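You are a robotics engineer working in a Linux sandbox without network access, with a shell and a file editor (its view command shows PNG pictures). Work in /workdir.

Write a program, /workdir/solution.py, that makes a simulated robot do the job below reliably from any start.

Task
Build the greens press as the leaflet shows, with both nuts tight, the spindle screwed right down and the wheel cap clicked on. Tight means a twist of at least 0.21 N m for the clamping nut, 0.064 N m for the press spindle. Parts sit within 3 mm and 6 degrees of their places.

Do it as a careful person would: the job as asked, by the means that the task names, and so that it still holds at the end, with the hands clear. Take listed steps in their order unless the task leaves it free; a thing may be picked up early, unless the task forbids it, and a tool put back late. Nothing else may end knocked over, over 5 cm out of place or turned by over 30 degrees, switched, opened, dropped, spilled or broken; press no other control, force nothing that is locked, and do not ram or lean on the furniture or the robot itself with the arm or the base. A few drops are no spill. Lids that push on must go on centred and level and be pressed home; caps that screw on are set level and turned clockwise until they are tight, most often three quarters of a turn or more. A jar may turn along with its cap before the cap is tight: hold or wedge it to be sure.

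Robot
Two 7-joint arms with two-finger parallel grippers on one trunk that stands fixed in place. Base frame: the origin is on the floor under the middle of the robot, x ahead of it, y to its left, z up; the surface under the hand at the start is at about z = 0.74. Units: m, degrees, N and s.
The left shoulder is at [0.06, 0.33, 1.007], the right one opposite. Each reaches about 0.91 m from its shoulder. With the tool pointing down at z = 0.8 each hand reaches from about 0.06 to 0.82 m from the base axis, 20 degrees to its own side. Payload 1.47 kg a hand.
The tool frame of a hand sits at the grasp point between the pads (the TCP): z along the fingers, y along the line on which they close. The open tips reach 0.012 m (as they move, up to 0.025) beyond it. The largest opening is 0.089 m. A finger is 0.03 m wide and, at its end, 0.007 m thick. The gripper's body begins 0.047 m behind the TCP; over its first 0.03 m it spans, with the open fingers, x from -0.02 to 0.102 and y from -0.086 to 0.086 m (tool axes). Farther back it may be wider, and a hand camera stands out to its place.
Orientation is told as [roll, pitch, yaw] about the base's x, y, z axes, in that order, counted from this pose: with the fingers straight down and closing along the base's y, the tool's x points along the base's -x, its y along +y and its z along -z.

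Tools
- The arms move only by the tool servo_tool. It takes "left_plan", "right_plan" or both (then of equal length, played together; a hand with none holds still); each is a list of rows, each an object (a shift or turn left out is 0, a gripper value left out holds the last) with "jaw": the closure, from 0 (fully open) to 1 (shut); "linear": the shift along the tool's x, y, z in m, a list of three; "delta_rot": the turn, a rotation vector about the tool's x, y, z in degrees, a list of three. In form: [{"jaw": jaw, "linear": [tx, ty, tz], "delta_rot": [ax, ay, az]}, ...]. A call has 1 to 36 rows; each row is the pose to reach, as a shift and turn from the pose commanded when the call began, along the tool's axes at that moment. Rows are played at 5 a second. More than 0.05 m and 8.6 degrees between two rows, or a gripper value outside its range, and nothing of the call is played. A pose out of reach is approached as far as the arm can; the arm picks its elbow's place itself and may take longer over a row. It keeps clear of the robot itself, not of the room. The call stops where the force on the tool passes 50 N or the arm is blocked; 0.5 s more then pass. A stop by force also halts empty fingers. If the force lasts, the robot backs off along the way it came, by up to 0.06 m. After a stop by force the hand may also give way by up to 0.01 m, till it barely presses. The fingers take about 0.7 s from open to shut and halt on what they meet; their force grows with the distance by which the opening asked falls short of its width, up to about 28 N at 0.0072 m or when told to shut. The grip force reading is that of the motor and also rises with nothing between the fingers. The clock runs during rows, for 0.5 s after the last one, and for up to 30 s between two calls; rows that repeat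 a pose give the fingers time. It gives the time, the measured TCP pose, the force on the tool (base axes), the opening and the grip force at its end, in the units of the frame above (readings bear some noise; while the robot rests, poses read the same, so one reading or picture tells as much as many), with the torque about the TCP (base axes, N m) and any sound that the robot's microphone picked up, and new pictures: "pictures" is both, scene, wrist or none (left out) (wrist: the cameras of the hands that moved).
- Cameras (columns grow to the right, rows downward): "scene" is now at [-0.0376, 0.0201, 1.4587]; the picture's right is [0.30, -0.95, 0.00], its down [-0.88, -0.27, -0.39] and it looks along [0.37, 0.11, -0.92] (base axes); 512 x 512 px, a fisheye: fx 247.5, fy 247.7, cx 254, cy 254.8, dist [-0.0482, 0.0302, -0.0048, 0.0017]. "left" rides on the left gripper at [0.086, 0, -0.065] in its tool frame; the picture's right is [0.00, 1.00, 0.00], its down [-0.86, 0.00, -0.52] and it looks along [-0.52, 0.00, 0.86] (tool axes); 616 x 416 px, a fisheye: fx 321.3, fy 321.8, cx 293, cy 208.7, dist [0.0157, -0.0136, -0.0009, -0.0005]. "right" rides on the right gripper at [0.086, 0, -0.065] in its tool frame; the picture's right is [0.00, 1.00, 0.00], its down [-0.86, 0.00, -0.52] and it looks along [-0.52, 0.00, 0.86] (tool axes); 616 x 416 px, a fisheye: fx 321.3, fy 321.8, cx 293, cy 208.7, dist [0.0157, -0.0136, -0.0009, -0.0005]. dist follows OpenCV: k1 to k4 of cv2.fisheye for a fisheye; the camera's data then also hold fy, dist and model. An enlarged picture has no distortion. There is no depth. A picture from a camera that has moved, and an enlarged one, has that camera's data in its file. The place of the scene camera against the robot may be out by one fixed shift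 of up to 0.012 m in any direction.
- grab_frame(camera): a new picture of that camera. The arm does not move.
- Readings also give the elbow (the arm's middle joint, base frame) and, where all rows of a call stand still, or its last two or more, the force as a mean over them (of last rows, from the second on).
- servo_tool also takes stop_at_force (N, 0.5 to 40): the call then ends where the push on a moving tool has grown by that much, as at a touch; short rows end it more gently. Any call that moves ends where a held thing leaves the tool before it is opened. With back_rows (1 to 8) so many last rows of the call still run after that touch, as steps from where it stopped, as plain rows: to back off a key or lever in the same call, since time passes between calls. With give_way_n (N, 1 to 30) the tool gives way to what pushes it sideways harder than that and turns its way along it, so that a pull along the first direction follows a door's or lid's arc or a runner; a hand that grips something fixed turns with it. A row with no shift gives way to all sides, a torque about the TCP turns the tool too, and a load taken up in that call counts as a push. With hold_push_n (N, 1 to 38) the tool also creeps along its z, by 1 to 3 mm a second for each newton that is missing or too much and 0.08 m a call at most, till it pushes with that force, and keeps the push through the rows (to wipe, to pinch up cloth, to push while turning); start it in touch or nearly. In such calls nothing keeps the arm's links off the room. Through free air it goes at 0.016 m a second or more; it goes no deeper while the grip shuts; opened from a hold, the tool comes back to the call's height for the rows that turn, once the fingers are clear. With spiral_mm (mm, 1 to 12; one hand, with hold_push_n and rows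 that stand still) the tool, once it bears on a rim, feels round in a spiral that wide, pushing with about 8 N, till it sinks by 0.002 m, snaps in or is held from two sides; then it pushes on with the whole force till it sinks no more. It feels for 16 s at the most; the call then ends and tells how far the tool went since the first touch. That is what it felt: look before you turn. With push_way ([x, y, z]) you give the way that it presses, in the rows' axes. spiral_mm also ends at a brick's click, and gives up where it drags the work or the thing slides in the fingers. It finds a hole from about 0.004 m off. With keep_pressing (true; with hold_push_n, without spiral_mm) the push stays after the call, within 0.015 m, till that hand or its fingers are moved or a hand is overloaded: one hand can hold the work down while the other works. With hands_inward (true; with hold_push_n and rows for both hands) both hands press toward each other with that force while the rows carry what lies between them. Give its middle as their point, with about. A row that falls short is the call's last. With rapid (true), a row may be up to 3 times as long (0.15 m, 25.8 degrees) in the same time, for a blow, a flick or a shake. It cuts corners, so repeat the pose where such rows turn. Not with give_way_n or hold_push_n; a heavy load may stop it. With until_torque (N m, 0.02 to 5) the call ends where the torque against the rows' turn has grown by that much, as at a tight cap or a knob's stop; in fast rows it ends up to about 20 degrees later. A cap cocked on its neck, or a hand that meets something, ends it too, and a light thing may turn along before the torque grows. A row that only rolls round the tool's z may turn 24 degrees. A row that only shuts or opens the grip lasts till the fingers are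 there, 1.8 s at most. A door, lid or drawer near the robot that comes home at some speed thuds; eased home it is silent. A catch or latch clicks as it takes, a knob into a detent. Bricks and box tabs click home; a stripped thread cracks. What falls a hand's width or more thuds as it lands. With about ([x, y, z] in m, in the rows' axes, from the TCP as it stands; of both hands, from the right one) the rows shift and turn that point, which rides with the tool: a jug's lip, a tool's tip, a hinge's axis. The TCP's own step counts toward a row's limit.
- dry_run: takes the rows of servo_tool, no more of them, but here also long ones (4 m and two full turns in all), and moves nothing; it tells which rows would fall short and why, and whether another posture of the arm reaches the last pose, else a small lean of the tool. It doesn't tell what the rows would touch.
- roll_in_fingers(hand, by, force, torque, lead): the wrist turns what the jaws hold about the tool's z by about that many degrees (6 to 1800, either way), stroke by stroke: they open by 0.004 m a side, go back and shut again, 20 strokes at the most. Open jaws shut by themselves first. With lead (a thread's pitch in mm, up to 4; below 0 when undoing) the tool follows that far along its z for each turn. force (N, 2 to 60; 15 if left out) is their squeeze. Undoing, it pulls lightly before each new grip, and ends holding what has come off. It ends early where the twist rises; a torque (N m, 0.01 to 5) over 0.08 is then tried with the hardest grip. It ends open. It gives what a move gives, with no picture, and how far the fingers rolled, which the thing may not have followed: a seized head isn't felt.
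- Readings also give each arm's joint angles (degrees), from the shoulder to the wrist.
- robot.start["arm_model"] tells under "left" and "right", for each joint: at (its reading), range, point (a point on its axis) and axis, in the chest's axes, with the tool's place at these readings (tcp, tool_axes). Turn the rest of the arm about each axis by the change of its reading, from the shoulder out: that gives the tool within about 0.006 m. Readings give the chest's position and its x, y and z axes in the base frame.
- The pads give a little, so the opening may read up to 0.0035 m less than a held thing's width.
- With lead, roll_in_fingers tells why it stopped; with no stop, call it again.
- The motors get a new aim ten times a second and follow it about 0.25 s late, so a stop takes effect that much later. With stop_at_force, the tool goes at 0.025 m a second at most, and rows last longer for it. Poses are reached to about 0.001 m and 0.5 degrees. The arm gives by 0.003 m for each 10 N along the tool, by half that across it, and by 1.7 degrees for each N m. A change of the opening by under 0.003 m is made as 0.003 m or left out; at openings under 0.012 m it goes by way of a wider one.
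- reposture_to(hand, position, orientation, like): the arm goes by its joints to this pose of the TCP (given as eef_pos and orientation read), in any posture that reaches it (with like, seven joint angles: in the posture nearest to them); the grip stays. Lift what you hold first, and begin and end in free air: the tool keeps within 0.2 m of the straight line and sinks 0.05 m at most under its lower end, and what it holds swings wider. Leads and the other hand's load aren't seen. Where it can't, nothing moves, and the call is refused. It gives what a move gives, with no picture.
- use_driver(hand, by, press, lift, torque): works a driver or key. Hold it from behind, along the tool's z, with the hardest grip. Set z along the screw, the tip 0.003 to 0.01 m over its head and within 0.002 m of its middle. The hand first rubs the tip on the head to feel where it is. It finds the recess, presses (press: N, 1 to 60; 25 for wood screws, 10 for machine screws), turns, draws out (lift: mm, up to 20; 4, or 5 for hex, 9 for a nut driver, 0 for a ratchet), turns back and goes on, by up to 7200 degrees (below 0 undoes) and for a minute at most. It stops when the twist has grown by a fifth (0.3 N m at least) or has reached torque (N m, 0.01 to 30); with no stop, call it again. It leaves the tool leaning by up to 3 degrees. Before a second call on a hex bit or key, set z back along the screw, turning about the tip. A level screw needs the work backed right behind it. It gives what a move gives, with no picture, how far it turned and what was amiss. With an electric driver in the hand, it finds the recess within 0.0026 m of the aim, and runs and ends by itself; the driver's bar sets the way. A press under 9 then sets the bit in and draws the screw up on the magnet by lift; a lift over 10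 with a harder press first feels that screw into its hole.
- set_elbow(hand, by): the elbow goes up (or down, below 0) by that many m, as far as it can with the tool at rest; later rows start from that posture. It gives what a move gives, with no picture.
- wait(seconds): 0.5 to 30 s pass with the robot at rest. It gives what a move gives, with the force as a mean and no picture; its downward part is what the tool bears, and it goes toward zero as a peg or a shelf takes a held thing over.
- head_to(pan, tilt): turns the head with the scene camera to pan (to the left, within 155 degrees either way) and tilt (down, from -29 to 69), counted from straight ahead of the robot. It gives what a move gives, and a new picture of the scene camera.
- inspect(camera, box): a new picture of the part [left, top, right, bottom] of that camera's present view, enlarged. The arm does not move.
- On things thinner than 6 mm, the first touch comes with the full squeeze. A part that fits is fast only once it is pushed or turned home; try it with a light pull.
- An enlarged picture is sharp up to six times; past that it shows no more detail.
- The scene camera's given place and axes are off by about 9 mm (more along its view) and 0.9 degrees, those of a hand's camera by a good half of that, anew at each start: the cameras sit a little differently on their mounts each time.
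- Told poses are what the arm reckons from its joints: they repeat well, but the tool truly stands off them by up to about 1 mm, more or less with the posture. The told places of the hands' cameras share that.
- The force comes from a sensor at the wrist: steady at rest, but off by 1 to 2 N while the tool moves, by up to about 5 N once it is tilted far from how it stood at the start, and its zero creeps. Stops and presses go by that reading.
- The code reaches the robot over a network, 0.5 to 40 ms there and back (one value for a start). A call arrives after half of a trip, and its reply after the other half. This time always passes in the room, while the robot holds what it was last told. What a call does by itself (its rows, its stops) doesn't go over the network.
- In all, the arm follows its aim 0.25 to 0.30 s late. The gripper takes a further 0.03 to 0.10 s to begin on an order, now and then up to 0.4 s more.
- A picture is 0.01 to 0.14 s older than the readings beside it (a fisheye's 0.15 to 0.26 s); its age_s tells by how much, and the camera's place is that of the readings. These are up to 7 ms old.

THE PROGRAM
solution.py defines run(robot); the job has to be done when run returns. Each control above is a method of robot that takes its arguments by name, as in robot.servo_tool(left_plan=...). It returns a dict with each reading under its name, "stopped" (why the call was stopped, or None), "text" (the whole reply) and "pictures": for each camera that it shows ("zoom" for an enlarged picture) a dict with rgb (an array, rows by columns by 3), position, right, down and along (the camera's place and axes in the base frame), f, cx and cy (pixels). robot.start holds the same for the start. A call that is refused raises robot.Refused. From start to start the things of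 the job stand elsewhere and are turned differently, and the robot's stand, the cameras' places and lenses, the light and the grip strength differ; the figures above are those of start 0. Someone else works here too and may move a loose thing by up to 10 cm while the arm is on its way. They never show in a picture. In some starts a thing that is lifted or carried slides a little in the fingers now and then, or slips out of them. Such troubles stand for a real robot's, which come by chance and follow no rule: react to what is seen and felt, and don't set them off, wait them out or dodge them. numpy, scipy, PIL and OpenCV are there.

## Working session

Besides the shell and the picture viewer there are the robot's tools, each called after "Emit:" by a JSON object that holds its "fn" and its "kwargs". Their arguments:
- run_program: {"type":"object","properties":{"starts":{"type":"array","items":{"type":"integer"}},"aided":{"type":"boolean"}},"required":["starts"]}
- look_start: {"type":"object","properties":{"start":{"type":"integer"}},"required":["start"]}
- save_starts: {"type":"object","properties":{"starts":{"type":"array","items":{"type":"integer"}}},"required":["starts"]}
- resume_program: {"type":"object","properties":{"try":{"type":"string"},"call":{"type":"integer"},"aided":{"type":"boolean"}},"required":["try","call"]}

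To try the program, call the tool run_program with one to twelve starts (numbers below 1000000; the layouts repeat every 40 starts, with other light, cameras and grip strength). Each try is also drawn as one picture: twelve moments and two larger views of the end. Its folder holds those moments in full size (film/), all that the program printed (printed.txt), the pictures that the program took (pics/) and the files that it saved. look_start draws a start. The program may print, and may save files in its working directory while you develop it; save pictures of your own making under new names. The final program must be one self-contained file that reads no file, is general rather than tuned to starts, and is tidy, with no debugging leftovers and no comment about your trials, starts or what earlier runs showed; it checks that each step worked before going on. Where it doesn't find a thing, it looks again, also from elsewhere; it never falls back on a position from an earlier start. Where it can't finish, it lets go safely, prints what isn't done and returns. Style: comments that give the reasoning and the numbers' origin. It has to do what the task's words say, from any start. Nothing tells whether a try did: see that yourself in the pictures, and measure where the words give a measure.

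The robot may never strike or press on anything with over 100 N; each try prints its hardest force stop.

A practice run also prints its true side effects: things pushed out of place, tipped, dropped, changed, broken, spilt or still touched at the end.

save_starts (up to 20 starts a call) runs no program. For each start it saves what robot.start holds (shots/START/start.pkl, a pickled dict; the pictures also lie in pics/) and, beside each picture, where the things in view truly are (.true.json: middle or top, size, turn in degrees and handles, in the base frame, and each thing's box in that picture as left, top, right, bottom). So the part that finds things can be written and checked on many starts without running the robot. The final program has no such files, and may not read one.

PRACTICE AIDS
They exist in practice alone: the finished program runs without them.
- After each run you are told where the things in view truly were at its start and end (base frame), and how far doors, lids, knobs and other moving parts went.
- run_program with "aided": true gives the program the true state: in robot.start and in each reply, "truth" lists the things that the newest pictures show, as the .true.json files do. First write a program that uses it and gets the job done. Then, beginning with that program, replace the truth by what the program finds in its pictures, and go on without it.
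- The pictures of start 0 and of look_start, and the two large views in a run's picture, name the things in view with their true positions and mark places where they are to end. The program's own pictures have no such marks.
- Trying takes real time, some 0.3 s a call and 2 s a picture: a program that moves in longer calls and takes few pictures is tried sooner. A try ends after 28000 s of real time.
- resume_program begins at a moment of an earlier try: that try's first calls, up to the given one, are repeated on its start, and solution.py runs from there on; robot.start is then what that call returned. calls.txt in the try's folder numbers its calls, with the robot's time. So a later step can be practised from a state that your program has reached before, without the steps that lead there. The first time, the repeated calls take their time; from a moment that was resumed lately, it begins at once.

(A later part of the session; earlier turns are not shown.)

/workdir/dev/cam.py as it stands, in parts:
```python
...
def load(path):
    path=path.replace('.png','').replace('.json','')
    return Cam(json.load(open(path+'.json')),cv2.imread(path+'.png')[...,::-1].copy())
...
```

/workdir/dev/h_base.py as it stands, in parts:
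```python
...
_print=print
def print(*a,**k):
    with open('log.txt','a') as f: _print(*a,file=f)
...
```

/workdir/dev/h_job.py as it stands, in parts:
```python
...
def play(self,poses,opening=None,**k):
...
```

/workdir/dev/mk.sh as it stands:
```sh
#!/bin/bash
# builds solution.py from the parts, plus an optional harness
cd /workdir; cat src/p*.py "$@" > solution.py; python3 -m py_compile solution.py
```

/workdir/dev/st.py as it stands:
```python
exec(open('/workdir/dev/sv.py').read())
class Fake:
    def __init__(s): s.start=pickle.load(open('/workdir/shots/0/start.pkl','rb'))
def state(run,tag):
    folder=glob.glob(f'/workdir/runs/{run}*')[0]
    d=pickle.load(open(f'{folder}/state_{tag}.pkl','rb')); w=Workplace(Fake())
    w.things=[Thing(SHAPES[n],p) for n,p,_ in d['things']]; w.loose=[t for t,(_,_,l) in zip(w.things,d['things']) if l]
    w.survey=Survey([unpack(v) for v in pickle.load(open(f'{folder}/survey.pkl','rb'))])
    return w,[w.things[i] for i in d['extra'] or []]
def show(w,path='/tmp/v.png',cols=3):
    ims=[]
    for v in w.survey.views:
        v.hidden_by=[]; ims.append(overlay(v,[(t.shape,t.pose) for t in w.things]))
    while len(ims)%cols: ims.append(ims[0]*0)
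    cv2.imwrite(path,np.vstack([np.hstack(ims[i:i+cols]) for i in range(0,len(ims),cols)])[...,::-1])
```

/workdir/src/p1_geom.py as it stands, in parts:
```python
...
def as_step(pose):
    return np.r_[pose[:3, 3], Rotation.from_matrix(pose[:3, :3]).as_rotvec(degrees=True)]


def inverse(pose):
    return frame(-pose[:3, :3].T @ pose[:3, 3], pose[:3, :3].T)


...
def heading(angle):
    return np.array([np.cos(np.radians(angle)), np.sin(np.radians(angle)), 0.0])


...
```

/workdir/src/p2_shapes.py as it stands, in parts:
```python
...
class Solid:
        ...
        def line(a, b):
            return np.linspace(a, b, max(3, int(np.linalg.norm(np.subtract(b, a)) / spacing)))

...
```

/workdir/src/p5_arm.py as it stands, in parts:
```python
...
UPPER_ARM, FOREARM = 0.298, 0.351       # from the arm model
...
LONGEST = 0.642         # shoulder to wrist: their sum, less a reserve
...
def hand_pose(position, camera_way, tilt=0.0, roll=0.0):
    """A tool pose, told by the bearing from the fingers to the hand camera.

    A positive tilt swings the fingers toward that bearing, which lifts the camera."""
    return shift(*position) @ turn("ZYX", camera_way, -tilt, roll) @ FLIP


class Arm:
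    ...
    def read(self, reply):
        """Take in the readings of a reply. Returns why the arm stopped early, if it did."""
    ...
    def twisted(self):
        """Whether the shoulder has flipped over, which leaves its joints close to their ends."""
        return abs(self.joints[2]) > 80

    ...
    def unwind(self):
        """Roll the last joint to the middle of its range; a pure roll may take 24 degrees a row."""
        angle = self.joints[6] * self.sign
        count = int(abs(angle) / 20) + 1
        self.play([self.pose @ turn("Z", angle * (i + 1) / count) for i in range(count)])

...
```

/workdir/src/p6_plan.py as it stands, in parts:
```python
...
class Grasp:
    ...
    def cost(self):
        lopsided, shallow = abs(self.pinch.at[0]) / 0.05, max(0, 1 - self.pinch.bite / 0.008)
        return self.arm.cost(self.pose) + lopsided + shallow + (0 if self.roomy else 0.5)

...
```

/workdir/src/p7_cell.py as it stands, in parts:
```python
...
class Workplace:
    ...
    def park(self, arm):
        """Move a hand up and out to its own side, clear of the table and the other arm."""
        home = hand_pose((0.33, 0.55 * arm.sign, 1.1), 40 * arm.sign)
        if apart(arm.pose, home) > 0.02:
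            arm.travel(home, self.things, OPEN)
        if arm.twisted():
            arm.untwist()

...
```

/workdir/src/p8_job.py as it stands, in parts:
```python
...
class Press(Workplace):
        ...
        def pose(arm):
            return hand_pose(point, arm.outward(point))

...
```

```bash
cd /workdir; grep -v "found\|STATE\|Mishap\| cal \|repos" runs/039_start205/log.txt | cut -c1-200 | head -120
```

```text
===== wheel cap
 pick wheel cap left (0.378 0.007 z7 lean0 b0) [-45.  60.  -0.] w24 tight t195 call 80
  o1 sight cap [-2.3 -0.1 0.0|0.0 0.0 0.0] 0.99
   #88 servo l {'stop_at_force': 5} z33.4 F [2.2, 1.6, 0.5] w 0.032 left SHORT: row 6 (row 6: joint 5 at its end (1 is at the shoulder); short by 0.005 m and 0.0 degrees) [130.6, -66.0, -113.1, 156.6,
TROUBLE the fingers met something on their way to the wheel cap
 pick wheel cap left (0.376 0.007 z7 lean0 b0) [-45.  60.  -0.] w24 tight t215 call 92
  o2 sight cap [-0.2 0.1 0.0|0.0 0.0 0.0] 0.97
   #100 servo l {'stop_at_force': 5} z32.6 F [2.3, 1.6, 0.8] w 0.0325 left SHORT: row 7 (row 7: joint 5 at its end (1 is at the shoulder); short by 0.005 m and 0.0 degrees) [129.9, -68.0, -113.6, 156.
TROUBLE the fingers met something on their way to the wheel cap
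 pick wheel cap left (0.376 0.008 z7 lean0 b0) [-45.  60.  -0.] w24 tight t234 call 104
  o3 sight cap [0.0 -0.2 0.0|0.0 0.0 0.0] 0.98
   #113 servo l {'stop_at_force': 5} z32.8 F [2.3, 1.5, 0.8] w 0.0317 left SHORT: row 7 (row 7: joint 5 at its end (1 is at the shoulder); short by 0.006 m and 0.0 degrees) [129.6, -68.1, -113.6, 156.
TROUBLE the fingers met something on their way to the wheel cap
 pick wheel cap left (0.376 0.007 z7 lean0 b0) [-45.  60.  -0.] w24 tight t254 call 117
  o4 sight cap [-0.1 0.0 0.0|0.0 0.0 0.0] 0.99
   #126 servo l {'stop_at_force': 5} z32.5 F [2.3, 1.6, 0.7] w 0.0317 left SHORT: row 7 (row 7: joint 5 at its end (1 is at the shoulder); short by 0.005 m and 0.0 degrees) [135.1, -58.0, -112.9, 156.
TROUBLE the fingers met something on their way to the wheel cap
 pick wheel cap left (0.375 0.007 z7 lean0 b0) [-45.  60.  -0.] w24 tight t273 call 130
  o5 sight cap [0.1 0.0 0.0|0.0 0.0 0.0] 1.00
   #138 servo l {'stop_at_force': 5} z32.4 F [2.0, 1.7, 0.8] w 0.0317 left SHORT: row 7 (row 7: joint 5 at its end (1 is at the shoulder); short by 0.005 m and 0.0 degrees) [127.3, -73.0, -114.2, 156.
TROUBLE the fingers met something on their way to the wheel cap
 pick wheel cap left (0.376 0.007 z7 lean0 b0) [-45.  60.  -0.] w24 tight t293 call 142
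  o6 sight cap [-0.0 0.2 0.0|0.0 0.0 -0.0] 0.96
   #152 servo l {'stop_at_force': 5} z31.4 F [2.3, 2.0, 0.8] w 0.032 left SHORT: row 7 (row 7: joint 5 at its end (1 is at the shoulder); short by 0.004 m and 0.0 degrees) [133.4, -61.3, -113.1, 156.8
TROUBLE the fingers met something on their way to the wheel cap
TROUBLE it went wrong too often
===== clamping nut
 pick clamping nut right (0.597 -0.209 z8 lean0 b29) [29. 60. -0.] w30 tight t310 call 152
  o7 sight nut [-1.5 -0.4 0.0|0.0 0.0 -5.6] 1.00
  o8 take nut [0.8 0.5 0.0|-0.0 -0.0 3.0] 0.98
   #168 servo r {} z111.9 F [-0.9, -0.1, -0.7] w 0.0473 right SHORT: row 5 (row 5: the arm is stretched; short by 0.003 m and 0.0 degrees) [22.1, 81.0, -22.8, 20.1, 44.6, 142.9, 24.1]
OVERTURNED clamping nut (0.435 -0.090 z16 lean125 b-0)
  o10 IDENT clamping nut at [ 0.435 -0.09   0.74 ] -> None TRUE (0.599 -0.101 z8 tilt0 yaw38.0) 8s
   examine: no
TROUBLE the clamping nut is gone from its place
  HUNT clamping nut 23s round 1 0.83(0.600 -0.102 z8 lean1 b8) 0.76(0.397 -0.150 z3 lean1 b14) 0.47(0.467 -0.015 z24 lean91 b173) 0.45(0.402 -0.157 z14 lean92 b-12) 0.37(0.508 -0.028 z27 lean90 b5)
  o12 IDENT clamping nut at [ 0.6   -0.102  0.74 ] -> (0.599 -0.102 z9 lean0 b8) TRUE (0.599 -0.101 z8 tilt0 yaw38.0) 3s
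  o14 IDENT clamping nut at [ 0.397 -0.15   0.735] -> (0.396 -0.149 z9 lean180 b-157) TRUE (0.599 -0.101 z8 tilt0 yaw38.0) 3s
no pick clamping nut
 pick clamping nut left (0.396 -0.149 z9 lean180 b-157) [-52.  60.  -0.] w32 roomy t470 call 216
  o15 sight nut [0.0 -0.6 0.0|-0.0 0.0 0.2] 0.97
  o16 take nut [0.0 0.3 0.0|0.0 -0.0 0.2] 0.99
 set down (0.484 0.055 z16 lean85 b120) [-60. -35.  -0.] TUMBLE
   #228 servo l {'stop_at_force': 5} z30.5 F [-0.2, -0.2, -0.3] w 0.0299 stopped in row 16 (left hand): FORCE;  
  o18 IDENT clamping nut at [0.48  0.062 0.74 ] -> (0.477 0.062 z16 lean90 b121) TRUE (0.599 -0.101 z8 tilt0 yaw38.0) 9s
 pick clamping nut left (0.477 0.062 z16 lean90 b121) [-66.  50.   9.] w32 roomy t519 call 239
  o19 sight nut [0.2 0.7 0.0|0.0 -0.0 0.2] 0.90
  o20 take nut [0.1 -0.2 0.0|0.0 -0.0 -0.3] 0.93
 set down (0.483 0.060 z2 lean25 b140) [-40. -15.   0.] TUMBLE
   #254 servo l {'stop_at_force': 5} z30.0 F [0.1, 0.5, -0.3] w 0.0304 stopped in row 18 (left hand): FORCE;  
  o22 IDENT clamping nut at [0.48  0.062 0.74 ] -> (0.483 0.060 z9 lean0 b2) TRUE (0.599 -0.101 z8 tilt0 yaw38.0) 3s
UPRIGHT clamping nut 2
===== square bush
 pick square bush right (0.447 -0.148 z13 lean0 b2) [ 2. 60. -0.] w36 tight t561 call 265
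  o23 sight bush [0.2 -0.8 0.0|0.0 0.0 1.3] 0.84
  o24 take bush [-0.1 -0.1 0.0|-0.0 0.0 0.2] 0.77
   #283 servo r {} z106.5 F [-0.8, 0.1, -0.4] w 0.0543 right SHORT: row 11 (row 11: joint 1 at its end (1 is at the shoulder); short by 0.003 m and 0.0 degrees) [175.4, -89.3, -96.6, 38.6, -37.1, 136.
OVERTURNED square bush (0.407 -0.113 z20 lean125 b-1)
  o26 IDENT square bush at [ 0.407 -0.113  0.74 ] -> None TRUE (0.465 0.058 z13 tilt180 yaw-144.0) 9s
   examine: no
TROUBLE the square bush is gone from its place
  HUNT square bush 16s round 2 0.66(0.466 0.059 z12 lean179 b-147) 0.22(0.397 -0.185 z18 lean91 b-88) 0.13(0.379 -0.061 z16 lean179 b-111) 0.11(0.861 0.382 z150 lean90 b-90) 0.10(0.886 0.380 z177 lean
  o28 IDENT square bush at [0.466 0.059 0.739] -> (0.465 0.057 z13 lean180 b-144) TRUE (0.465 0.058 z13 tilt180 yaw-144.0) 4s
  HUNT clamping nut 24s round 2 0.85(0.600 -0.100 z9 lean1 b8) 0.49(0.642 0.095 z9 lean1 b24) 0.41(0.468 -0.017 z24 lean90 b173) 0.38(0.507 -0.025 z27 lean90 b4) 0.36(0.509 -0.006 z26 lean90 b177)
  o30 IDENT clamping nut at [ 0.6  -0.1   0.74] -> (0.599 -0.102 z9 lean0 b8) TRUE (0.599 -0.101 z8 tilt0 yaw38.0) 2s
  o32 IDENT clamping nut at [0.642 0.095 0.741] -> (0.640 0.094 z9 lean0 b24) TRUE (0.599 -0.101 z8 tilt0 yaw38.0) 3s
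no pick square bush
 pick square bush left (0.465 0.057 z13 lean180 b-144) [-54.  50.  -0.] w36 roomy t797 call 362
  o33 sight bush [0.7 1.1 0.0|0.0 0.0 0.3] 0.87
  o34 take bush [0.2 -0.1 0.0|-0.0 0.0 -0.0] 0.85
 set down (0.453 0.045 z20 lean95 b80) [-100.  -35.   -0.] TUMBLE
   #374 servo l {'stop_at_force': 5} z33.9 F [0.0, 0.4, 0.0] w 0.0359 stopped in row 15 (left hand): FORCE;  
   #376 servo l {} z70.4 F [-0.1, 0.1, -0.7] w 0.0515 left SHORT: row 10 (row 10: joint 5, 6 at its end (1 is at the shoulder); short by 0.006 m and 0.0 degrees) [58.8, 82.2, -46.1, 28.7, -163.7, -95.
  o36 IDENT square bush at [0.455 0.057 0.74 ] -> (0.454 0.055 z18 lean90 b80) TRUE (0.454 0.056 z18 tilt90 yaw170.0) 3s
 pick square bush right (0.454 0.055 z18 lean90 b80) [ 80. -20.  -0.] w36 roomy t846 call 388
  o37 sight bush [0.3 0.1 0.0|0.0 0.0 0.2] 0.95
  o38 take bush [-0.2 -0.4 0.0|-0.0 0.0 0.3] 0.87
 set down (0.522 0.070 z2 lean15 b40) [39. 55.  1.] TUMBLE
  o40 IDENT square bush at [0.525 0.072 0.74 ] -> (0.524 0.073 z13 lean0 b40) TRUE (0.524 0.072 z13 tilt0 yaw129.0) 7s
UPRIGHT square bush 2
===== short spacer
 pick short spacer right (0.353 0.067 z8 lean0 b0) [30. 50. -0.] w22 tight t894 call 411
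  o41 sight spacer [-0.8 0.1 0.0|0.0 0.0 0.0] 0.95
  o42 take spacer [0.0 0.2 0.0|0.0 0.0 0.0] 0.96
OVERTURNED short spacer (0.418 -0.126 z11 lean89 b40)
  o44 IDENT short spacer at [ 0.418 -0.126  0.74 ] -> (0.381 -0.148 z12 lean74 b-149) TRUE (0.375 -0.146 z10 tilt90 yaw-157.0) 5s
 pick short spacer left (0.381 -0.148 z12 lean74 b-149) [31. 44.  0.] w22 roomy t947 call 441
  o45 sight spacer [-6.4 2.6 0.0|0.0 -0.0 -8.4] 0.31
  o47 IDENT short spacer at [ 0.381 -0.148  0.74 ] -> (0.375 -0.146 z11 lean90 b-66) TRUE (0.375 -0.146 z10 tilt90 yaw-157.0) 1s
   not as expected (0.375 -0.146 z11 lean90 b-66)
 pick short spacer right (0.375 -0.146 z11 lean90 b-66) [-66. -30.  -0.] w22 roomy t976 call 454
  o48 sight spacer [-0.0 0.3 0.0|-0.0 -0.0 -0.5] 0.95
  o49 take spacer [-0.2 0.2 0.0|-0.0 0.0 0.9] 0.96
 set down (0.462 0.068 z7 lean45 b20) [19. 15.  1.] TUMBLE
   #465 servo r {'stop_at_force': 5} z29.4 F [0.2, 0.0, 0.6] w 0.0203 stopped in row 18 (right hand): FORCE;  
  o51 IDENT short spacer at [0.468 0.07  0.74 ] -> (0.460 0.069 z8 lean0 b-0) TRUE (0.461 0.069 z8 tilt0 yaw-3.0) 1s
UPRIGHT short spacer 2
===== square bush
 pick square bush left (0.524 0.073 z13 lean0 b40) [-50.  30.  -0.] w36 tight t1015 call 475
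  o52 sight bush [0.2 -0.9 0.0|0.0 0.0 0.0] 0.79
  o53 take bush [-0.6 -0.0 0.0|0.0 -0.0 0.1] 0.78
OVERTURNED square bush (0.414 -0.121 z15 lean60 b20)
  o55 IDENT square bush at [ 0.414 -0.121  0.74 ] -> (0.414 -0.121 z17 lean56 b19) TRUE (0.413 -0.121 z17 tilt56 yaw-161.0) 7s
 pick square bush right (0.414 -0.121 z17 lean56 b19) [19.  4.  0.] w36 roomy t1061 call 497
  o56 sight bush [-1.5 -1.0 0.0|-0.0 -0.0 0.0] 0.88
  o57 take bush [-0.7 0.2 0.0|0.0 -0.0 -0.1] 0.75
 set down (0.559 -0.174 z3 lean15 b20) [21. 45. -0.] TUMBLE
   #512 servo r {'stop_at_force': 5} z27.1 F [-0.1, 0.1, -0.1] w 0.0359 stopped in row 12 (right hand): FORCE;  
  o59 IDENT square bush at [ 0.563 -0.173  0.74 ] -> (0.560 -0.174 z13 lean0 b21) TRUE (0.560 -0.173 z13 tilt0 yaw-159.0) 6s
UPRIGHT square bush 1
calls 527 t1119 jmax [175.  89. 158. 162. 176. 143. 171.]
```

```bash
cd /workdir; python3 -c "
import pickle,pprint
s=pickle.load(open('shots/0/start.pkl','rb')); m=s['arm_model']
for side in ('left','right'):
    print(side)
    for k,v in m[side].items():
        if isinstance(v,list) and isinstance(v[0],dict):
            for j in v: print('  ',j)
        else: print('  ',k,v)
print([k for k in m])
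"; grep -v "found\|STATE\|Mishap\| cal \|repos" runs/039_start207/log.txt | cut -c1-250 | head -90
```

```text
left
   at [35.08, -8.55, 5.41, 111.83, 0.85, 76.58, -139.75]
   range [[-175.0, 175.0], [-116.0, 118.0], [-175.0, 175.0], [-3.0, 181.0], [-175.0, 175.0], [-95.0, 178.0], [-175.0, 175.0]]
   point [[0.06, 0.33, 0.0], [0.06, 0.33, 0.0], [0.0243, 0.355, 0.2897], [0.0638, 0.3213, 0.2975], [0.3311, 0.0936, 0.2941], [0.3311, 0.0936, 0.2941], [0.3893, 0.0444, 0.1972]]
   axis [[0.0, 0.0, -1.0], [0.5747, 0.8184, 0.0], [0.1217, -0.0855, -0.9889], [0.6484, 0.7612, 0.014], [-0.7429, 0.6285, 0.2303], [0.6458, 0.7635, -0.0004], [-0.0012, 0.0015, 1.0]]
   slides [False, False, False, False, False, False, False]
   tcp [0.3895, 0.0442, 0.0474]
   tool_axes [[-1.0, -0.0004, -0.0012], [-0.0004, 1.0, -0.0015], [0.0012, -0.0015, -1.0]]
right
   at [73.95, -44.2, -40.16, 122.05, -26.91, 94.05, -139.15]
   range [[-175.0, 175.0], [-116.0, 118.0], [-175.0, 175.0], [-3.0, 181.0], [-175.0, 175.0], [-95.0, 178.0], [-175.0, 175.0]]
   point [[0.06, -0.33, 0.0], [0.06, -0.33, 0.0], [0.0035, -0.5263, 0.21], [0.044, -0.508, 0.238], [0.322, -0.3149, 0.3314], [0.322, -0.3149, 0.3314], [0.3798, -0.2654, 0.2345]]
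   axis [[0.0, 0.0, 1.0], [-0.961, 0.2766, 0.0], [-0.1928, -0.67, 0.7169], [-0.6066, 0.6557, 0.4496], [0.7561, 0.6506, 0.0713], [-0.6522, 0.7581, -0.002], [0.0017, -0.0012, -1.0]]
   slides [False, False, False, False, False, False, False]
   tcp [0.38, -0.2656, 0.0847]
   tool_axes [[-1.0, 0.0026, -0.0017], [0.0026, 1.0, -0.0012], [0.0017, -0.0012, -1.0]]
['left', 'right']
===== wheel cap
 pick wheel cap left (0.434 -0.167 z7 lean0 b0) [-60.  60.  -0.] w24 tight t197 call 77
  o1 sight cap [-1.4 -1.3 0.0|0.0 0.0 -0.0] 0.98
  o2 take cap [-0.7 -0.6 0.0|0.0 -0.0 0.0] 0.98
TROUBLE the left hand finds no way
 set down (0.455 -0.095 z0 lean0 b0) [-60.  60.   0.] 
   #96 servo l {'stop_at_force': 5} z27.5 F [-2.8, -1.4, -3.2] w 0.0241 stopped in row 14 (left hand): FORCE;  
  o3 let_go cap [-0.2 0.4 0.0|0.0 0.0 -0.0] 1.00
 pick wheel cap left (0.456 -0.095 z7 lean0 b-0) [-60.  60.  -0.] w24 tight t236 call 101
  o4 sight cap [0.2 -0.2 0.0|0.0 0.0 0.0] 1.00
  o5 take cap [-0.6 -0.2 0.0|0.0 -0.0 -0.0] 0.97
TROUBLE the left hand finds no way
 set down (0.455 -0.095 z0 lean0 b0) [-60.  60.  -0.] 
   #120 servo l {'stop_at_force': 5} z27.8 F [-2.9, -1.3, -2.9] w 0.0241 stopped in row 16 (left hand): FORCE;  
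  o6 let_go cap [-0.2 -0.1 0.0|0.0 0.0 -0.0] 1.00
 pick wheel cap left (0.455 -0.095 z7 lean0 b-0) [-45.  60.  -0.] w24 tight t272 call 125
  o7 sight cap [0.2 -0.0 0.0|0.0 0.0 0.0] 0.99
  o8 take cap [-0.3 -0.9 0.0|-0.0 -0.0 -0.0] 0.98
TROUBLE the left hand finds no way
 set down (0.455 -0.095 z0 lean0 b0) [-45.  60.   0.] 
   #144 servo l {'stop_at_force': 5} z27.8 F [-2.7, -2.0, -3.0] w 0.0238 stopped in row 13 (left hand): FORCE;  
  o9 let_go cap [0.1 0.4 0.0|0.0 0.0 0.0] 1.00
 pick wheel cap left (0.456 -0.095 z7 lean0 b0) [-60.  60.  -0.] w24 tight t309 call 149
  o10 sight cap [-0.4 0.0 0.0|0.0 0.0 0.0] 1.00
  o11 take cap [-0.4 -0.4 0.0|0.0 0.0 0.0] 0.96
TROUBLE the left hand finds no way
 set down (0.455 -0.095 z0 lean0 b30) [-29.  60.  -1.] 
   #167 servo l {'stop_at_force': 5} z27.9 F [-2.4, -1.8, -2.9] w 0.0241 stopped in row 14 (left hand): FORCE;  
  o12 let_go cap [-0.2 -0.0 0.0|0.0 0.0 0.0] 0.99
 pick wheel cap left (0.455 -0.094 z7 lean0 b30) [-45.  60.  -0.] w24 tight t337 call 172
  o13 sight cap [-0.2 0.1 0.0|0.0 0.0 0.0] 0.99
  o14 take cap [-0.5 -0.3 0.0|0.0 -0.0 0.0] 0.98
TROUBLE the left hand finds no way
 set down (0.455 -0.095 z0 lean0 b30) [-45.  60.   0.] 
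   #190 servo l {'stop_at_force': 5} z27.0 F [-2.7, -1.7, -3.6] w 0.0238 stopped in row 14 (left hand): FORCE;  
  o15 let_go cap [0.0 0.1 0.0|0.0 0.0 -0.0] 1.00
 pick wheel cap left (0.456 -0.095 z7 lean0 b30) [-60.  60.  -0.] w24 tight t361 call 195
  o16 sight cap [-0.2 -0.1 0.0|0.0 0.0 0.0] 0.99
  o17 take cap [-0.8 -0.6 0.0|-0.0 0.0 -0.0] 0.98
TROUBLE the left hand finds no way
TROUBLE it went wrong too often
===== clamping nut
 pick clamping nut right (0.522 -0.362 z8 lean0 b12) [-48.  60.  -0.] w30 tight t375 call 207
  o18 sight nut [0.6 -1.1 0.0|0.0 0.0 12.4] 0.95
  o19 take nut [-0.3 -0.2 0.0|-0.0 -0.0 -0.4] 0.98
TROUBLE the right hand finds no way
 set down (0.493 -0.055 z0 lean0 b90) [30. 60. -0.] 
   #222 servo r {} z63.2 F [0.0, 0.2, 0.3] w 0.031 right SHORT: row 10 (row 10: joint 3, 7 at its end (1 is at the shoulder); short by 0.018 m and 5.0 degrees) [-141.9, -12.6, 175.1, 145.7, -169.4, 38.6, 175.8]
   #223 servo r {} z60.3 F [-0.3, 0.4, 0.5] w 0.031 right SHORT: row 1 (row 1: joint 3, 7 at its end (1 is at the shoulder); short by 0.009 m and 3.0 degrees) [-141.1, -13.6, 175.1, 144.8, -170.2, 38.4, 175.6]
TROUBLE the right hand didn't arrive: None
 set down (0.493 -0.055 z0 lean0 b90) [30. 60. -0.] 
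   #225 servo r {} z59.8 F [-0.2, 0.1, 0.6] w 0.031 right SHORT: row 1 (row 1: joint 3, 7 at its end (1 is at the shoulder); short by 0.007 m and 3.0 degrees) [-140.7, -14.0, 175.0, 144.3, -170.0, 38.2, 175.1]
   #226 servo r {} z59.7 F [-0.3, 0.3, 0.3] w 0.031 right SHORT: row 1 (row 1: joint 3, 7 at its end (1 is at the shoulder); short by 0.004 m and 3.0 degrees) [-140.6, -14.0, 175.0, 144.2, -170.6, 38.1, 175.3]
   #228 servo r {'stop_at_force': 5} z43.4 F [-0.2, 0.0, 0.4] w 0.031 right SHORT: row 10 (row 10: joint 3, 7 at its end (1 is at the shoulder); short by 0.004 m and 2.0 degrees) [-139.6, -17.2, 174.8, 143.6, -169.8, 40.6, 175.3]
  o20 let_go nut [-0.8 0.6 0.0|0.0 0.0 4.4] 0.35
  o22 IDENT clamping nut at [ 0.492 -0.057  0.74 ] -> (0.490 -0.050 z9 lean0 b17) TRUE (0.616 -0.246 z8 tilt0 yaw89.0) 3s
 set down (0.448 -0.170 z0 lean0 b30) [-60.  60.   0.] 
  o23 let_go cap [0.6 0.5 0.0|0.0 0.0 -0.0] 0.03
  o25 IDENT wheel cap at [ 0.448 -0.17   0.74 ] -> None  6s
   examine: no
TROUBLE the wheel cap is gone from its place
 pick clamping nut left (0.490 -0.050 z9 lean0 b17) [-43.  60.  -0.] w30 tight t451 call 263
  o26 sight nut [-0.5 -0.7 0.0|-0.0 -0.0 -0.1] 0.98
  o27 take nut [-0.2 -0.5 0.0|-0.0 -0.0 -0.2] 1.00
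TROUBLE the left hand finds no way
 set down (0.455 -0.095 z0 lean0 b0) [-60.  60.   0.] 
   #278 servo l {'stop_at_force': 5} z43.8 F [-3.1, -1.4, -3.9] w 0.032 stopped in row 6 (left hand): FORCE;  
  o28 let_go nut [1.8 1.1 0.0|0.0 0.0 4.2] 0.34
  o30 IDENT clamping nut at [ 0.455 -0.095  0.74 ] -> (0.461 -0.110 z15 lean90 b-83) TRUE (0.616 -0.246 z8 tilt0 yaw89.0) 8s
no pick clamping nut
 pick clamping nut left (0.461 -0.110 z15 lean90 b-83) [-82. -10.   8.] w32 roomy t487 call 290
  o31 sight nut [-0.2 0.7 0.0|-0.0 -0.0 0.1] 0.91
  o32 take nut [-0.6 0.4 0.0|0.0 -0.0 -0.0] 0.95
 set down (0.452 -0.090 z7 lean45 b-60) [-60.  35.   0.] TUMBLE
   #301 servo l {'stop_at_force': 5} z29.8 F [-1.4, -1.0, -1.5] w 0.031 stopped in row 13 (left hand): FORCE;  
  o34 IDENT clamping nut at [ 0.455 -0.095  0.74 ] -> (0.453 -0.092 z10 lean28 b-63) TRUE (0.616 -0.246 z8 tilt0 yaw89.0) 9s
 pick clamping nut right (0.453 -0.092 z10 lean28 b-63) [109.   8.   4.] w32 roomy t532 call 315
  o35 sight nut [0.5 -1.1 0.0|-0.0 -0.0 -0.2] 0.85
  o36 take nut [0.0 -1.5 0.0|-0.0 -0.0 -0.3] 0.89
 set down (0.451 -0.165 z0 lean5 b-160) [ 20. -15.   0.] TUMBLE
   #327 servo r {'stop_at_force': 5} z29.0 F [-0.2, -0.1, 0.1] w 0.031 stopped in row 14 (right hand): FORCE;  
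  o38 IDENT clamping nut at [ 0.45  -0.165  0.74 ] -> (0.453 -0.166 z9 lean0 b48) TRUE (0.616 -0.246 z8 tilt0 yaw89.0) 3s
UPRIGHT clamping nut 2
===== square bush
 pick square bush right (0.521 -0.210 z13 lean0 b3) [ 3. 60. -0.] w36 tight t562 call 336
  o39 sight bush [1.2 0.2 0.0|0.0 0.0 -0.5] 0.64
  o40 take bush [-1.0 -0.6 0.0|0.0 -0.0 -0.1] 0.81
   #347 servo r {} z116.5 F [-0.1, -0.5, -1.3] w 0.036 right SHORT: row 14 (row 14: joint 1, 6 at its end (1 is at the shoulder); short by 0.004 m and 3.0 degrees) [174.6, -71.3, -109.7, 64.0, 133.4, -95.1, -128.0]
   #348 servo r {} z116.8 F [0.1, -0.2, -1.3] w 0.036 right SHORT: row 1 (row 1: joint 1, 6 at its end (1 is at the shoulder); short by 0.008 m and 6.0 degrees) [175.2, -70.5, -111.7, 63.3, 135.2, -94.8, -128.9]
TROUBLE the right hand didn't arrive: None
```

```bash
cd /workdir; for d in runs/03[5-8]_start*; do echo "$d $(grep -c SHORT $d/log.txt) $(grep -c repos $d/log.txt) $(grep -o 'jmax.*' $d/log.txt) | $(grep 'move press spindle' $d/log.txt | sed 's/ move press spindle//; s/roomy.*//; s/tight.*//' | tr -s ' ' | tr '\n' ';' | cut -c1-210)"; done; cat runs/038_start205/log.txt | grep " move" | cut -c1-120
```

```text
runs/035_start82 0 0  | 
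runs/035_start83 0 0  | 
runs/036_start121 0 1 jmax [122.  63. 165. 146.  95.  99. 162.] |  right [ 0.905 -0.127 0.747] [18. 30. -0.] [-105. -50. -0.] ; left [ 0.481 -0.067 0.74 ] [-45. 0. -0.] [-12. 0. -0.] ;
runs/036_start122 0 0 jmax [ 92.  66.  79. 152.  88.  96. 158.] | 
runs/036_start126 0 0 jmax [ 94.  66.  65. 147.  75. 104. 161.] |  right [ 0.714 -0.203 0.74 ] [15. 0. -0.] [45. 0. -0.] ; left [0.472 0.08 0.74 ] [-30. 0. -0.] [-16. 0. -0.] ;
runs/036_start143 0 0 jmax [102.  76.  60. 141.  84. 102. 161.] |  right [ 0.754 -0.348 0.74 ] [-0. 10. -0.] [45. 10. -0.] ; left [0.49 0.06 0.74] [-30. -0. -0.] [-23. 0. -0.] ;
runs/037_start120 0 0 jmax [114.  83. 102. 143. 168. 102. 168.] |  right [ 0.659 -0.353 0.747] [117. -19. 16.] [30. 60. -0.] ; left [ 0.661 -0.064 0.74 ] [-30. 10. -0.] [-29. 10. -0.] ; right [ 0.64 -0.077 0.747] [-59. 0. 10.] [-0. 0. 10.] ; right [ 0.665 -0.118 0.747] [ 80. 
runs/037_start124 0 0  | 
runs/037_start125 0 0 jmax [ 94.  65.  73. 156.  42.  98. 154.] |  right [ 0.721 -0.001 0.747] [-7. 30. -0.] [45. 30. -0.] ; right [ 0.492 -0.165 0.747] [ 44. -30. -0.] [30. 50. -0.] ; left [ 0.532 -0.125 0.74 ] [-45. -0. -0.] [-16. 0. -0.] ;
runs/037_start127 0 0  | 
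runs/037_start128 0 0  | 
runs/037_start129 0 0 jmax [ 91.  63.  63. 138.  39. 102. 152.] |  left [ 0.608 -0.147 0.747] [-146. -9. 15.] [-30. 70. -0.] ; left [ 0.583 -0.173 0.74 ] [-45. 20. -0.] [-19. 20. -0.] ;
runs/037_start130 0 0 jmax [ 80.  74.  53. 137.  65. 106. 153.] |  right [ 0.901 -0.358 0.747] [-40. 30. -0.] [210. -50. -0.] ; left [0.628 0.327 0.74 ] [ 0. 0. -0.] [-19. 0. -0.] ;
runs/037_start131 0 0 jmax [ 85.  63.  50. 138.  38. 106. 152.] |  right [ 0.92 -0.233 0.747] [13. 30. -0.] [ 30. -50. -0.] ; right [ 0.919 -0.226 0.747] [19. 30. -0.] [ 30. -50. -0.] ; left [ 0.417 -0.152 0.74 ] [-60. -0. -0.] [-17. 0. -0.] ;
runs/037_start132 0 0  | 
runs/037_start133 0 0  | 
runs/037_start134 0 1  | 
runs/037_start162 0 1 jmax [170.  69. 166. 148.  58. 107. 154.] |  right [ 0.806 -0.244 0.747] [-68. 0. 15.] [90. -0. -0.] ; right [ 0.538 -0.096 0.747] [ 90. -10. -0.] [30. 70. -0.] ; right [ 0.527 -0.059 0.747] [44. -9. 15.] [30. 70. -0.] ; right [ 0.52 -0.054 0.747] [37. -
runs/038_start200 0 0 jmax [109.  54.  72. 164.  43. 100. 150.] | 
runs/038_start202 2 2 jmax [167.  89. 143. 152. 164. 117. 175.] |  right [ 0.809 -0.243 0.747] [-68. 0. 15.] [90. -0. -0.] ; right [0.447 0.053 0.747] [ 90. -20. -0.] [45. 60. -0.] ; left [0.449 0.104 0.74 ] [-30. -0. -0.] [-16. 0. -0.] ;
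runs/038_start204 0 0 jmax [ 61.  52.  59. 148.  54.  99. 149.] | 
runs/038_start205 1 1 jmax [174.  86. 148. 170.  87. 117. 175.] |  left [ 0.724 -0.002 0.747] [-9. 30. -0.] [-45. 30. -0.] ; left [0.405 0.146 0.747] [-44. -20. -0.] [-30. 60. -0.] ; left [0.441 0.11 0.74 ] [-30. -0. -0.] [-16. 0. -0.] ; left [0.44 0.113 0.74 ] [-30. 0. -0.] 
runs/038_start207 2 1 jmax [122.  81. 166. 142.  88. 110. 175.] |  right [ 0.677 -0.351 0.747] [-48. -9. 15.] [45. 70. -0.] ; left [0.496 0.053 0.74 ] [-30. 10. -0.] [-20. 10. -0.] ;
runs/038_start208 2 1 jmax [168.  91. 144. 158.  91. 118. 176.] |  right [ 0.83 -0.155 0.747] [-15. 30. -0.] [ 0. -50. -0.] ; left [ 0.446 -0.103 0.74 ] [-45. 0. -0.] [-14. 0. -0.] ; left [ 0.451 -0.099 0.74 ] [-45. 0. -0.] [-14. 0. -0.] ;
runs/038_start209 1 4 jmax [168.  88. 165. 156.  92. 121. 175.] |  right [ 0.61 -0.15 0.747] [28. 40. -0.] [195. -40. -0.] ; left [0.697 0.853 0.747] [-3. 44. 14.] [-0. 0. 10.] ; left [0.44 0.942 0.747] [-79. -30. -0.] [-15. 50. -0.] ; left [ 0.796 -0.052 0.74 ] [-30. 30. -0.
runs/038_start212 0 0 jmax [ 69.  74.  61. 143.  45. 103. 163.] |  right [ 0.913 -0.23 0.747] [139. -19. -16.] [45. 60. -0.] ; left [0.501 0.051 0.74 ] [-30. -0. -0.] [-11. 0. -0.] ;
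runs/038_start213 1 2 jmax [174.  84. 159. 154. 172. 110. 176.] |  right [ 0.587 -0.226 0.747] [-118. -30. -0.] [60. 50. -0.] ; left [0.406 0.137 0.74 ] [-30. 0. -0.] [-18. 0. -0.] ;
runs/038_start214 0 1 jmax [124.  90. 164. 150.  62.  98. 159.] |  right [ 0.587 -0.311 0.747] [-30. 0. 10.] [45. 0. 10.] ; left [0.697 0.808 0.747] [ 3. 29. 12.] [-45. 0. 10.] ; left [0.441 0.834 0.74 ] [60. 0. -0.] [-17. 0. -0.] ; left [0.696 0.87 0.747] [-12. 59. 19.] [-45
 move drip dish left [0.634 0.485 0.74 ] [-0.  0. -0.] [-61.   0.  -0.] roomy last 0.2s call 91
 move drip dish left [0.626 0.242 0.75 ] [-61.   0.  -0.] [-61.   0.  -0.] roomy last 0.2s call 110
 move drip dish left [0.626 0.242 0.75 ] [-61.   0.  -0.] [-61.   0.  -0.] roomy last 0.2s call 129
 move cross trivet left [0.506 0.691 0.74 ] [14.  0. -0.] [-46.   0.  -0.] roomy last 0.0s call 148
 move strainer cup left [0.456 0.464 0.74 ] [30.  0. -0.] [-61.   0.  -0.] roomy last 0.3s call 167
 move press plate left [0.639 0.016 0.74 ] [-30.   0.  -0.] [-16.   0.  -0.] roomy last 0.2s call 187
 move long sleeve left [0.713 0.627 0.748] [15. 30. -0.] [-31.  30.  -0.] roomy last 0.2s call 206
 move long sleeve left [0.708 0.681 0.748] [30. 30. -0.] [-46.  30.  -0.] roomy last 0.1s call 231
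 move cross beam left [0.484 0.221 0.74 ] [-97.   0.  -0.] [-91.   0.  -0.] roomy last 0.0s call 258
 move short spacer left [0.352 0.065 0.74 ] [-45.   0.  -0.] [-1.  0. -0.] roomy last 0.1s call 279
 move short spacer left [ 0.745 -0.134  0.74 ] [-45.  30.  -0.] [-1. 30. -0.] tight last 0.2s call 299
 move square bush left [ 0.447 -0.148  0.74 ] [-86.   0.  -0.] [-1.  0. -0.] roomy last 0.0s call 319
 move cross beam left [0.395 0.223 0.74 ] [-97.   0.  -0.] [-91.   0.  -0.] roomy last 0.0s call 355
 move thick washer left [ 0.374 -0.057  0.74 ] [-45.   0.  -0.] [-1.  0. -0.] roomy last 0.1s call 376
 move thick washer left [ 0.392 -0.185  0.74 ] [-60.   0.  -0.] [-16.   0.  -0.] roomy last 0.1s call 395
 move clamping nut left [ 0.6   -0.102  0.74 ] [-52.  10.  -0.] [29. 10. -0.] roomy last 0.0s call 415
 move clamping nut left [ 0.597 -0.209  0.74 ] [-32.  30.  -0.] [-31.  30.  -0.] roomy last 0.0s call 449
 move press spindle left [ 0.724 -0.002  0.747] [-9. 30. -0.] [-45.  30.  -0.] roomy stage [0.4038 0.1462] 25.3s call 50
 move press spindle left [0.405 0.146 0.747] [-44. -20.  -0.] [-30.  60.  -0.] roomy stage [0.44 0.11] 2.3s call 517
 move press spindle left [0.441 0.11  0.74 ] [-30.  -0.  -0.] [-16.   0.  -0.] roomy last 0.1s call 535
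 move press spindle left [0.44  0.113 0.74 ] [-30.   0.  -0.] [-16.   0.  -0.] roomy last 0.1s call 574
 move hand wheel left [ 0.508 -0.015  0.74 ] [ 1.  0. -0.] [-9.  0. -0.] roomy last 0.0s call 621
 move wheel cap left [0.376 0.008 0.74 ] [-45.   0.  -0.] [-9.  0. -0.] roomy last 0.1s call 640
```

```bash
cd /workdir; sed -n '200,206p' runs/038_start205/calls.txt | cut -c1-400; ls runs/038_start205 | grep -v "^o[0-9]\|state"; grep -rn "dry_run" dev/*.py | head -3; grep -h "joints allow" -r runs/00[4-9]*/printed.txt | head -3 | cut -c1-400
```

```text
200 344.2 s servo_tool
201 350.4 s servo_tool
202 351.3 s servo_tool
203 352.9 s servo_tool
204 354.1 s servo_tool
205 355.1 s wait
206 355.1 s inspect
calls.txt
film
film.png
log.txt
looks.pkl
pics
printed.txt
solution.py
survey.pkl
survey0.pkl
survey1.pkl
dev/h_dims.py:52:        print(t,z,round(x,3),round(R.stretch(p),4),robot.dry_run(right_plan=[{'linear':s[:3].tolist(),'delta_rot':s[3:].tolist()}])['text'])
left joints allow a turn about the tool's z of: [120.0, -360.0]
right joints allow a turn about the tool's z of: [360.0, -70.0]
left joints allow a turn about the tool's z of: [20.0, -330.0]
```

```bash
cd /workdir; cp -r src src_bak4; cat > /tmp/t2.py <<'E'
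exec(open('/workdir/dev/st.py').read())
arm=Arm(Fake(),'left')
ROLLS=np.radians(np.arange(-180,180,3))
def posture(self,pose):
    offsets=np.c_[np.cos(ROLLS),np.sin(ROLLS)]@pose[:3,:2].T
    along=pose[:3,2]
    spans=pose[:3,3]-0.247*along-0.076*offsets-self.shoulder
    st=np.linalg.norm(spans,axis=1)
    dip=np.arccos(np.clip((st**2+FOREARM**2-UPPER_ARM**2)/(2*st*FOREARM),-1,1))+0.22
    slope=np.arcsin(spans[:,2]/st)-dip; way=np.arctan2(spans[:,1],spans[:,0])
    f=np.c_[np.cos(way)*np.cos(slope),np.sin(way)*np.cos(slope),np.sin(slope)]
    bend=np.arccos(f@along); al=(f*offsets).sum(1)/np.sin(bend)
    i=al.argmax()
    hinge=np.cross(offsets[i],along); q5=np.degrees(np.arccos(np.clip(hinge@[-np.sin(way[i]),np.cos(way[i]),0],-1,1)))
    return st[i],q5,np.degrees(bend[i]),np.degrees(ROLLS[i]),al[i]
print(posture(arm,arm.pose),arm.joints)
for tilt in (-50,-30,30,40,50,60,70):
    print('tilt',tilt)
    for d in (.35,.45,.55,.65,.75,.85):
        z=0.77 if abs(tilt)<55 else .81
        print(' %.2f'%d,'  '.join('%3d:%s'%(b,('%3d/%3d/%4d'%r[1:4] if r[0]<LONGEST else '      -     ')) for b in (0,20,40,60,80,100,130,180) for r in [posture(arm,hand_pose(np.r_[arm.shoulder[:2]+(d,0),z],b,tilt))]))
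E
python3 /tmp/t2.py
```

```text
(np.float64(0.4646156379900047), np.float64(1.2836178070215067), np.float64(76.67179333495858), np.float64(-138.0), np.float64(0.999748092936671)) [  35.1   -8.6    5.4  111.8    0.8   76.6 -139.8]
tilt -50
 0.35   0:  0/ 88/   0   20:  9/ 86/   9   40: 20/ 81/  14   60: 31/ 74/  21   80: 44/ 66/  24  100: 60/ 57/  24  130: 94/ 46/  21  180:179/ 35/   0
 0.45   0:  0/103/   0   20: 10/100/  12   40: 21/ 92/  21   60: 32/ 82/  27   80: 45/ 71/  29  100: 60/ 59/  33  130: 94/ 44/  29  180:179/ 29/   0
 0.55   0:      -        20:      -        40:      -        60: 33/ 94/  36   80: 44/ 77/  39  100: 59/ 62/  42  130: 90/ 42/  39  180:179/ 20/   0
 0.65   0:      -        20:      -        40:      -        60:      -        80: 43/ 91/  54  100: 55/ 68/  54  130: 81/ 41/  54  180:179/  9/   0
 0.75   0:      -        20:      -        40:      -        60:      -        80:      -       100:      -       130: 71/ 43/  69  180: 94/  8/ -90
 0.85   0:      -        20:      -        40:      -        60:      -        80:      -       100:      -       130:      -       180:  0/  1/-180
tilt -30
 0.35   0:  0/ 64/   0   20:  8/ 62/   9   40: 18/ 59/  18   60: 27/ 53/  27   80: 37/ 46/  36  100: 52/ 38/  42  130: 81/ 24/  48  180:180/  3/   0
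 0.45   0:  0/ 74/   0   20:  8/ 72/  12   40: 17/ 67/  21   60: 25/ 60/  33   80: 35/ 51/  42  100: 49/ 41/  48  130: 74/ 25/  57  180:115/  7/  75
 0.55   0:  0/ 89/   0   20:  8/ 87/  14   40: 16/ 80/  27   60: 24/ 70/  39   80: 33/ 59/  48  100: 44/ 47/  57  130: 60/ 27/  72  180:124/  7/  63
 0.65   0:      -        20:      -        40:      -        60:      -        80: 30/ 72/  57  100: 36/ 55/  69  130: 47/ 32/  87  180: 30/  2/-153
 0.75   0:      -        20:      -        40:      -        60:      -        80:      -       100:      -       130: 35/ 43/ 102  180:  0/ 14/-180
 0.85   0:      -        20:      -        40:      -        60:      -        80:      -       100:      -       130:      -       180:      -     
tilt 30
 0.35   0:180/  3/-180   20:126/  9/ 141   40: 94/ 19/ 132   60: 71/ 29/ 135   80: 52/ 38/ 138  100: 37/ 46/ 144  130: 21/ 56/ 156  180:  0/ 64/-180
 0.45   0:115/  7/ 105   20:109/  7/ 123   40: 83/ 19/ 119   60: 65/ 30/ 126   80: 49/ 41/ 132  100: 35/ 51/ 138  130: 21/ 64/ 153  180:  0/ 74/-180
 0.55   0:124/  7/ 117   20: 82/  7/  96   40: 68/ 20/ 105   60: 55/ 34/ 114   80: 44/ 47/ 123  100: 33/ 59/ 132  130: 20/ 75/ 147  180:  0/ 89/-180
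 0.65   0: 30/  2/ -27   20: 53/ 11/  69   40: 51/ 25/  87   60: 46/ 40/ 102   80: 36/ 55/ 111  100: 30/ 72/ 123  130:      -       180:      -     
 0.75   0:  0/ 14/   0   20: 28/ 21/  45   40: 37/ 35/  72   60: 35/ 53/  87   80:      -       100:      -       130:      -       180:      -     
 0.85   0:      -        20:      -        40:      -        60:      -        80:      -       100:      -       130:      -       180:      -     
tilt 40
 0.35   0:180/ 18/-180   20:139/ 22/ 159   40:105/ 30/ 150   60: 78/ 39/ 147   80: 59/ 48/ 150  100: 43/ 56/ 153  130: 23/ 67/ 159  180:  0/ 76/-180
 0.45   0:180/ 12/-180   20:135/ 18/ 153   40:100/ 28/ 141   60: 74/ 39/ 138   80: 56/ 50/ 141  100: 41/ 61/ 144  130: 24/ 76/ 156  180:  0/ 88/-180
 0.55   0:180/  3/-180   20:119/ 13/ 135   40: 91/ 26/ 129   60: 69/ 40/ 129   80: 52/ 54/ 132  100: 38/ 68/ 135  130: 24/ 89/ 147  180:      -     
 0.65   0: 84/  8/ -78   20: 97/ 11/ 111   40: 76/ 27/ 111   60: 59/ 43/ 114   80: 47/ 61/ 119  100: 37/ 81/ 126  130:      -       180:      -     
 0.75   0: 71/  7/ -66   20: 63/ 13/  78   40: 57/ 31/  90   60: 49/ 52/  99   80:      -       100:      -       130:      -       180:      -     
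 0.85   0:  0/ 20/   0   20:      -        40:      -        60:      -        80:      -       100:      -       130:      -       180:      -     
tilt 50
 0.35   0:179/ 35/-180   20:142/ 38/ 168   40:109/ 43/ 162   60: 82/ 50/ 159   80: 60/ 57/ 156  100: 44/ 66/ 156  130: 25/ 78/ 162  180:  0/ 88/-180
 0.45   0:179/ 29/-180   20:143/ 32/ 165   40:108/ 39/ 153   60: 82/ 49/ 150   80: 60/ 59/ 147  100: 45/ 71/ 150  130: 26/ 87/ 156  180:  0/103/-180
 0.55   0:179/ 20/-180   20:137/ 25/ 156   40:104/ 36/ 144   60: 77/ 48/ 138   80: 59/ 62/ 138  100: 44/ 77/ 141  130: 28/103/ 147  180:      -     
 0.65   0:179/  9/-180   20:125/ 19/ 141   40: 93/ 33/ 129   60: 71/ 49/ 126   80: 55/ 68/ 126  100: 43/ 91/ 126  130:      -       180:      -     
 0.75   0: 94/  8/ -90   20:100/ 14/ 114   40: 79/ 33/ 111   60: 61/ 54/ 108   80:      -       100:      -       130:      -       180:      -     
 0.85   0:  0/  1/   0   20: 56/ 18/  69   40:      -        60:      -        80:      -       100:      -       130:      -       180:      -     
tilt 60
 0.35   0:180/ 43/-180   20:138/ 46/ 168   40:104/ 54/ 162   60: 79/ 62/ 159   80: 59/ 70/ 156  100: 44/ 79/ 156  130: 26/ 92/ 162  180:  0/103/-180
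 0.45   0:180/ 39/-180   20:141/ 42/ 165   40:108/ 50/ 156   60: 81/ 60/ 150   80: 62/ 71/ 150  100: 47/ 83/ 150  130: 29/102/ 156  180:  0/122/-180
 0.55   0:180/ 32/-180   20:140/ 36/ 159   40:109/ 46/ 150   60: 81/ 58/ 141   80: 63/ 73/ 141  100: 48/ 89/ 138  130:      -       180:      -     
 0.65   0:180/ 22/-180   20:134/ 29/ 150   40:103/ 42/ 138   60: 79/ 58/ 132   80: 62/ 77/ 129  100:      -       130:      -       180:      -     
 0.75   0:180/  8/-180   20:121/ 21/ 135   40: 93/ 39/ 123   60: 72/ 60/ 117   80:      -       100:      -       130:      -       180:      -     
 0.85   0:      -        20: 88/ 17/  99   40:      -        60:      -        80:      -       100:      -       130:      -       180:      -     
tilt 70
 0.35   0:179/ 65/-180   20:135/ 65/ 177   40:102/ 67/ 171   60: 78/ 72/ 165   80: 60/ 79/ 162  100: 45/ 88/ 159  130: 28/101/ 162  180:  0/115/-180
 0.45   0:179/ 58/-180   20:142/ 59/ 171   40:111/ 63/ 165   60: 85/ 70/ 159   80: 65/ 80/ 153  100: 50/ 92/ 150  130: 33/112/ 153  180:      -     
 0.55   0:179/ 50/-180   20:145/ 52/ 168   40:112/ 58/ 156   60: 87/ 68/ 150   80: 67/ 81/ 144  100: 53/ 98/ 141  130:      -       180:      -     
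 0.65   0:179/ 39/-180   20:143/ 43/ 162   40:111/ 53/ 147   60: 86/ 66/ 138   80: 68/ 84/ 132  100:      -       130:      -       180:      -     
 0.75   0:179/ 26/-180   20:136/ 34/ 150   40:105/ 48/ 135   60: 82/ 66/ 123   80:      -       100:      -       130:      -       180:      -     
 0.85   0:      -        20:116/ 22/ 126   40:      -        60:      -        80:      -       100:      -       130:      -       180:      -     
```

```bash
cd /workdir; cat > dev/h_kin.py <<'E'

def run(robot):
    w=Press(robot); log=[]; rng=np.random.default_rng(3)
    for a in w.arms: a.unwind()
    w.park(w.arms[1]); arm=w.arms[0]; w.park(arm)
    for k in range(22):
        while True:
            d=rng.uniform(.35,.7); b=rng.uniform(-40,5)
            p=hand_pose(arm.shoulder*(1,1,0)+d*heading(b)+(0,0,rng.uniform(.95,1.02)),b+rng.uniform(-110,110),rng.choice([0,0,30,60,-30]),0)
            if np.isfinite(arm.cost(p)): break
        rows=arm.line(arm.pose,p,.04)
        if k<6:
            st=[as_step(inverse(arm.pose)@r) for r in rows[:20]]; r=robot.dry_run(right_plan=[{'linear':s[:3].tolist(),'delta_rot':s[3:].tolist()} for s in st]); _print(r['text'][:300],list(r) if k==0 else '')
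        for i in range(0,len(rows),6):
            j0,p0=arm.joints,arm.pose; s=arm.play(rows[i:i+6]); log.append(('rows',j0,p0,rows[i:i+6],arm.joints,arm.pose,arm.reply['right_elbow'],arm.reply['text'][-200:]))
            if s or np.linalg.norm(arm.pose[:3,3]-rows[i:i+6][-1][:3,3])>.004: break
        if k%2:
            j0,p0=arm.joints,arm.pose; arm.read(robot.set_elbow(hand='right',by=.2)); log.append(('elbow',j0,p0,[],arm.joints,arm.pose,arm.reply['right_elbow'],''))
        if np.abs(arm.joints).max()>170 or arm.twisted():
            try:
                arm.read(robot.reposture_to(hand='right',position=[.4,-.5,1.1],orientation=[0,0,150],like=[0,-25,0,120,0,85,0]))
            except robot.Refused as e: _print(e)
    pickle.dump(log,open('kin.pkl','wb'))
E
dev/mk.sh dev/h_base.py dev/h_kin.py
```

```text
(no output)
```

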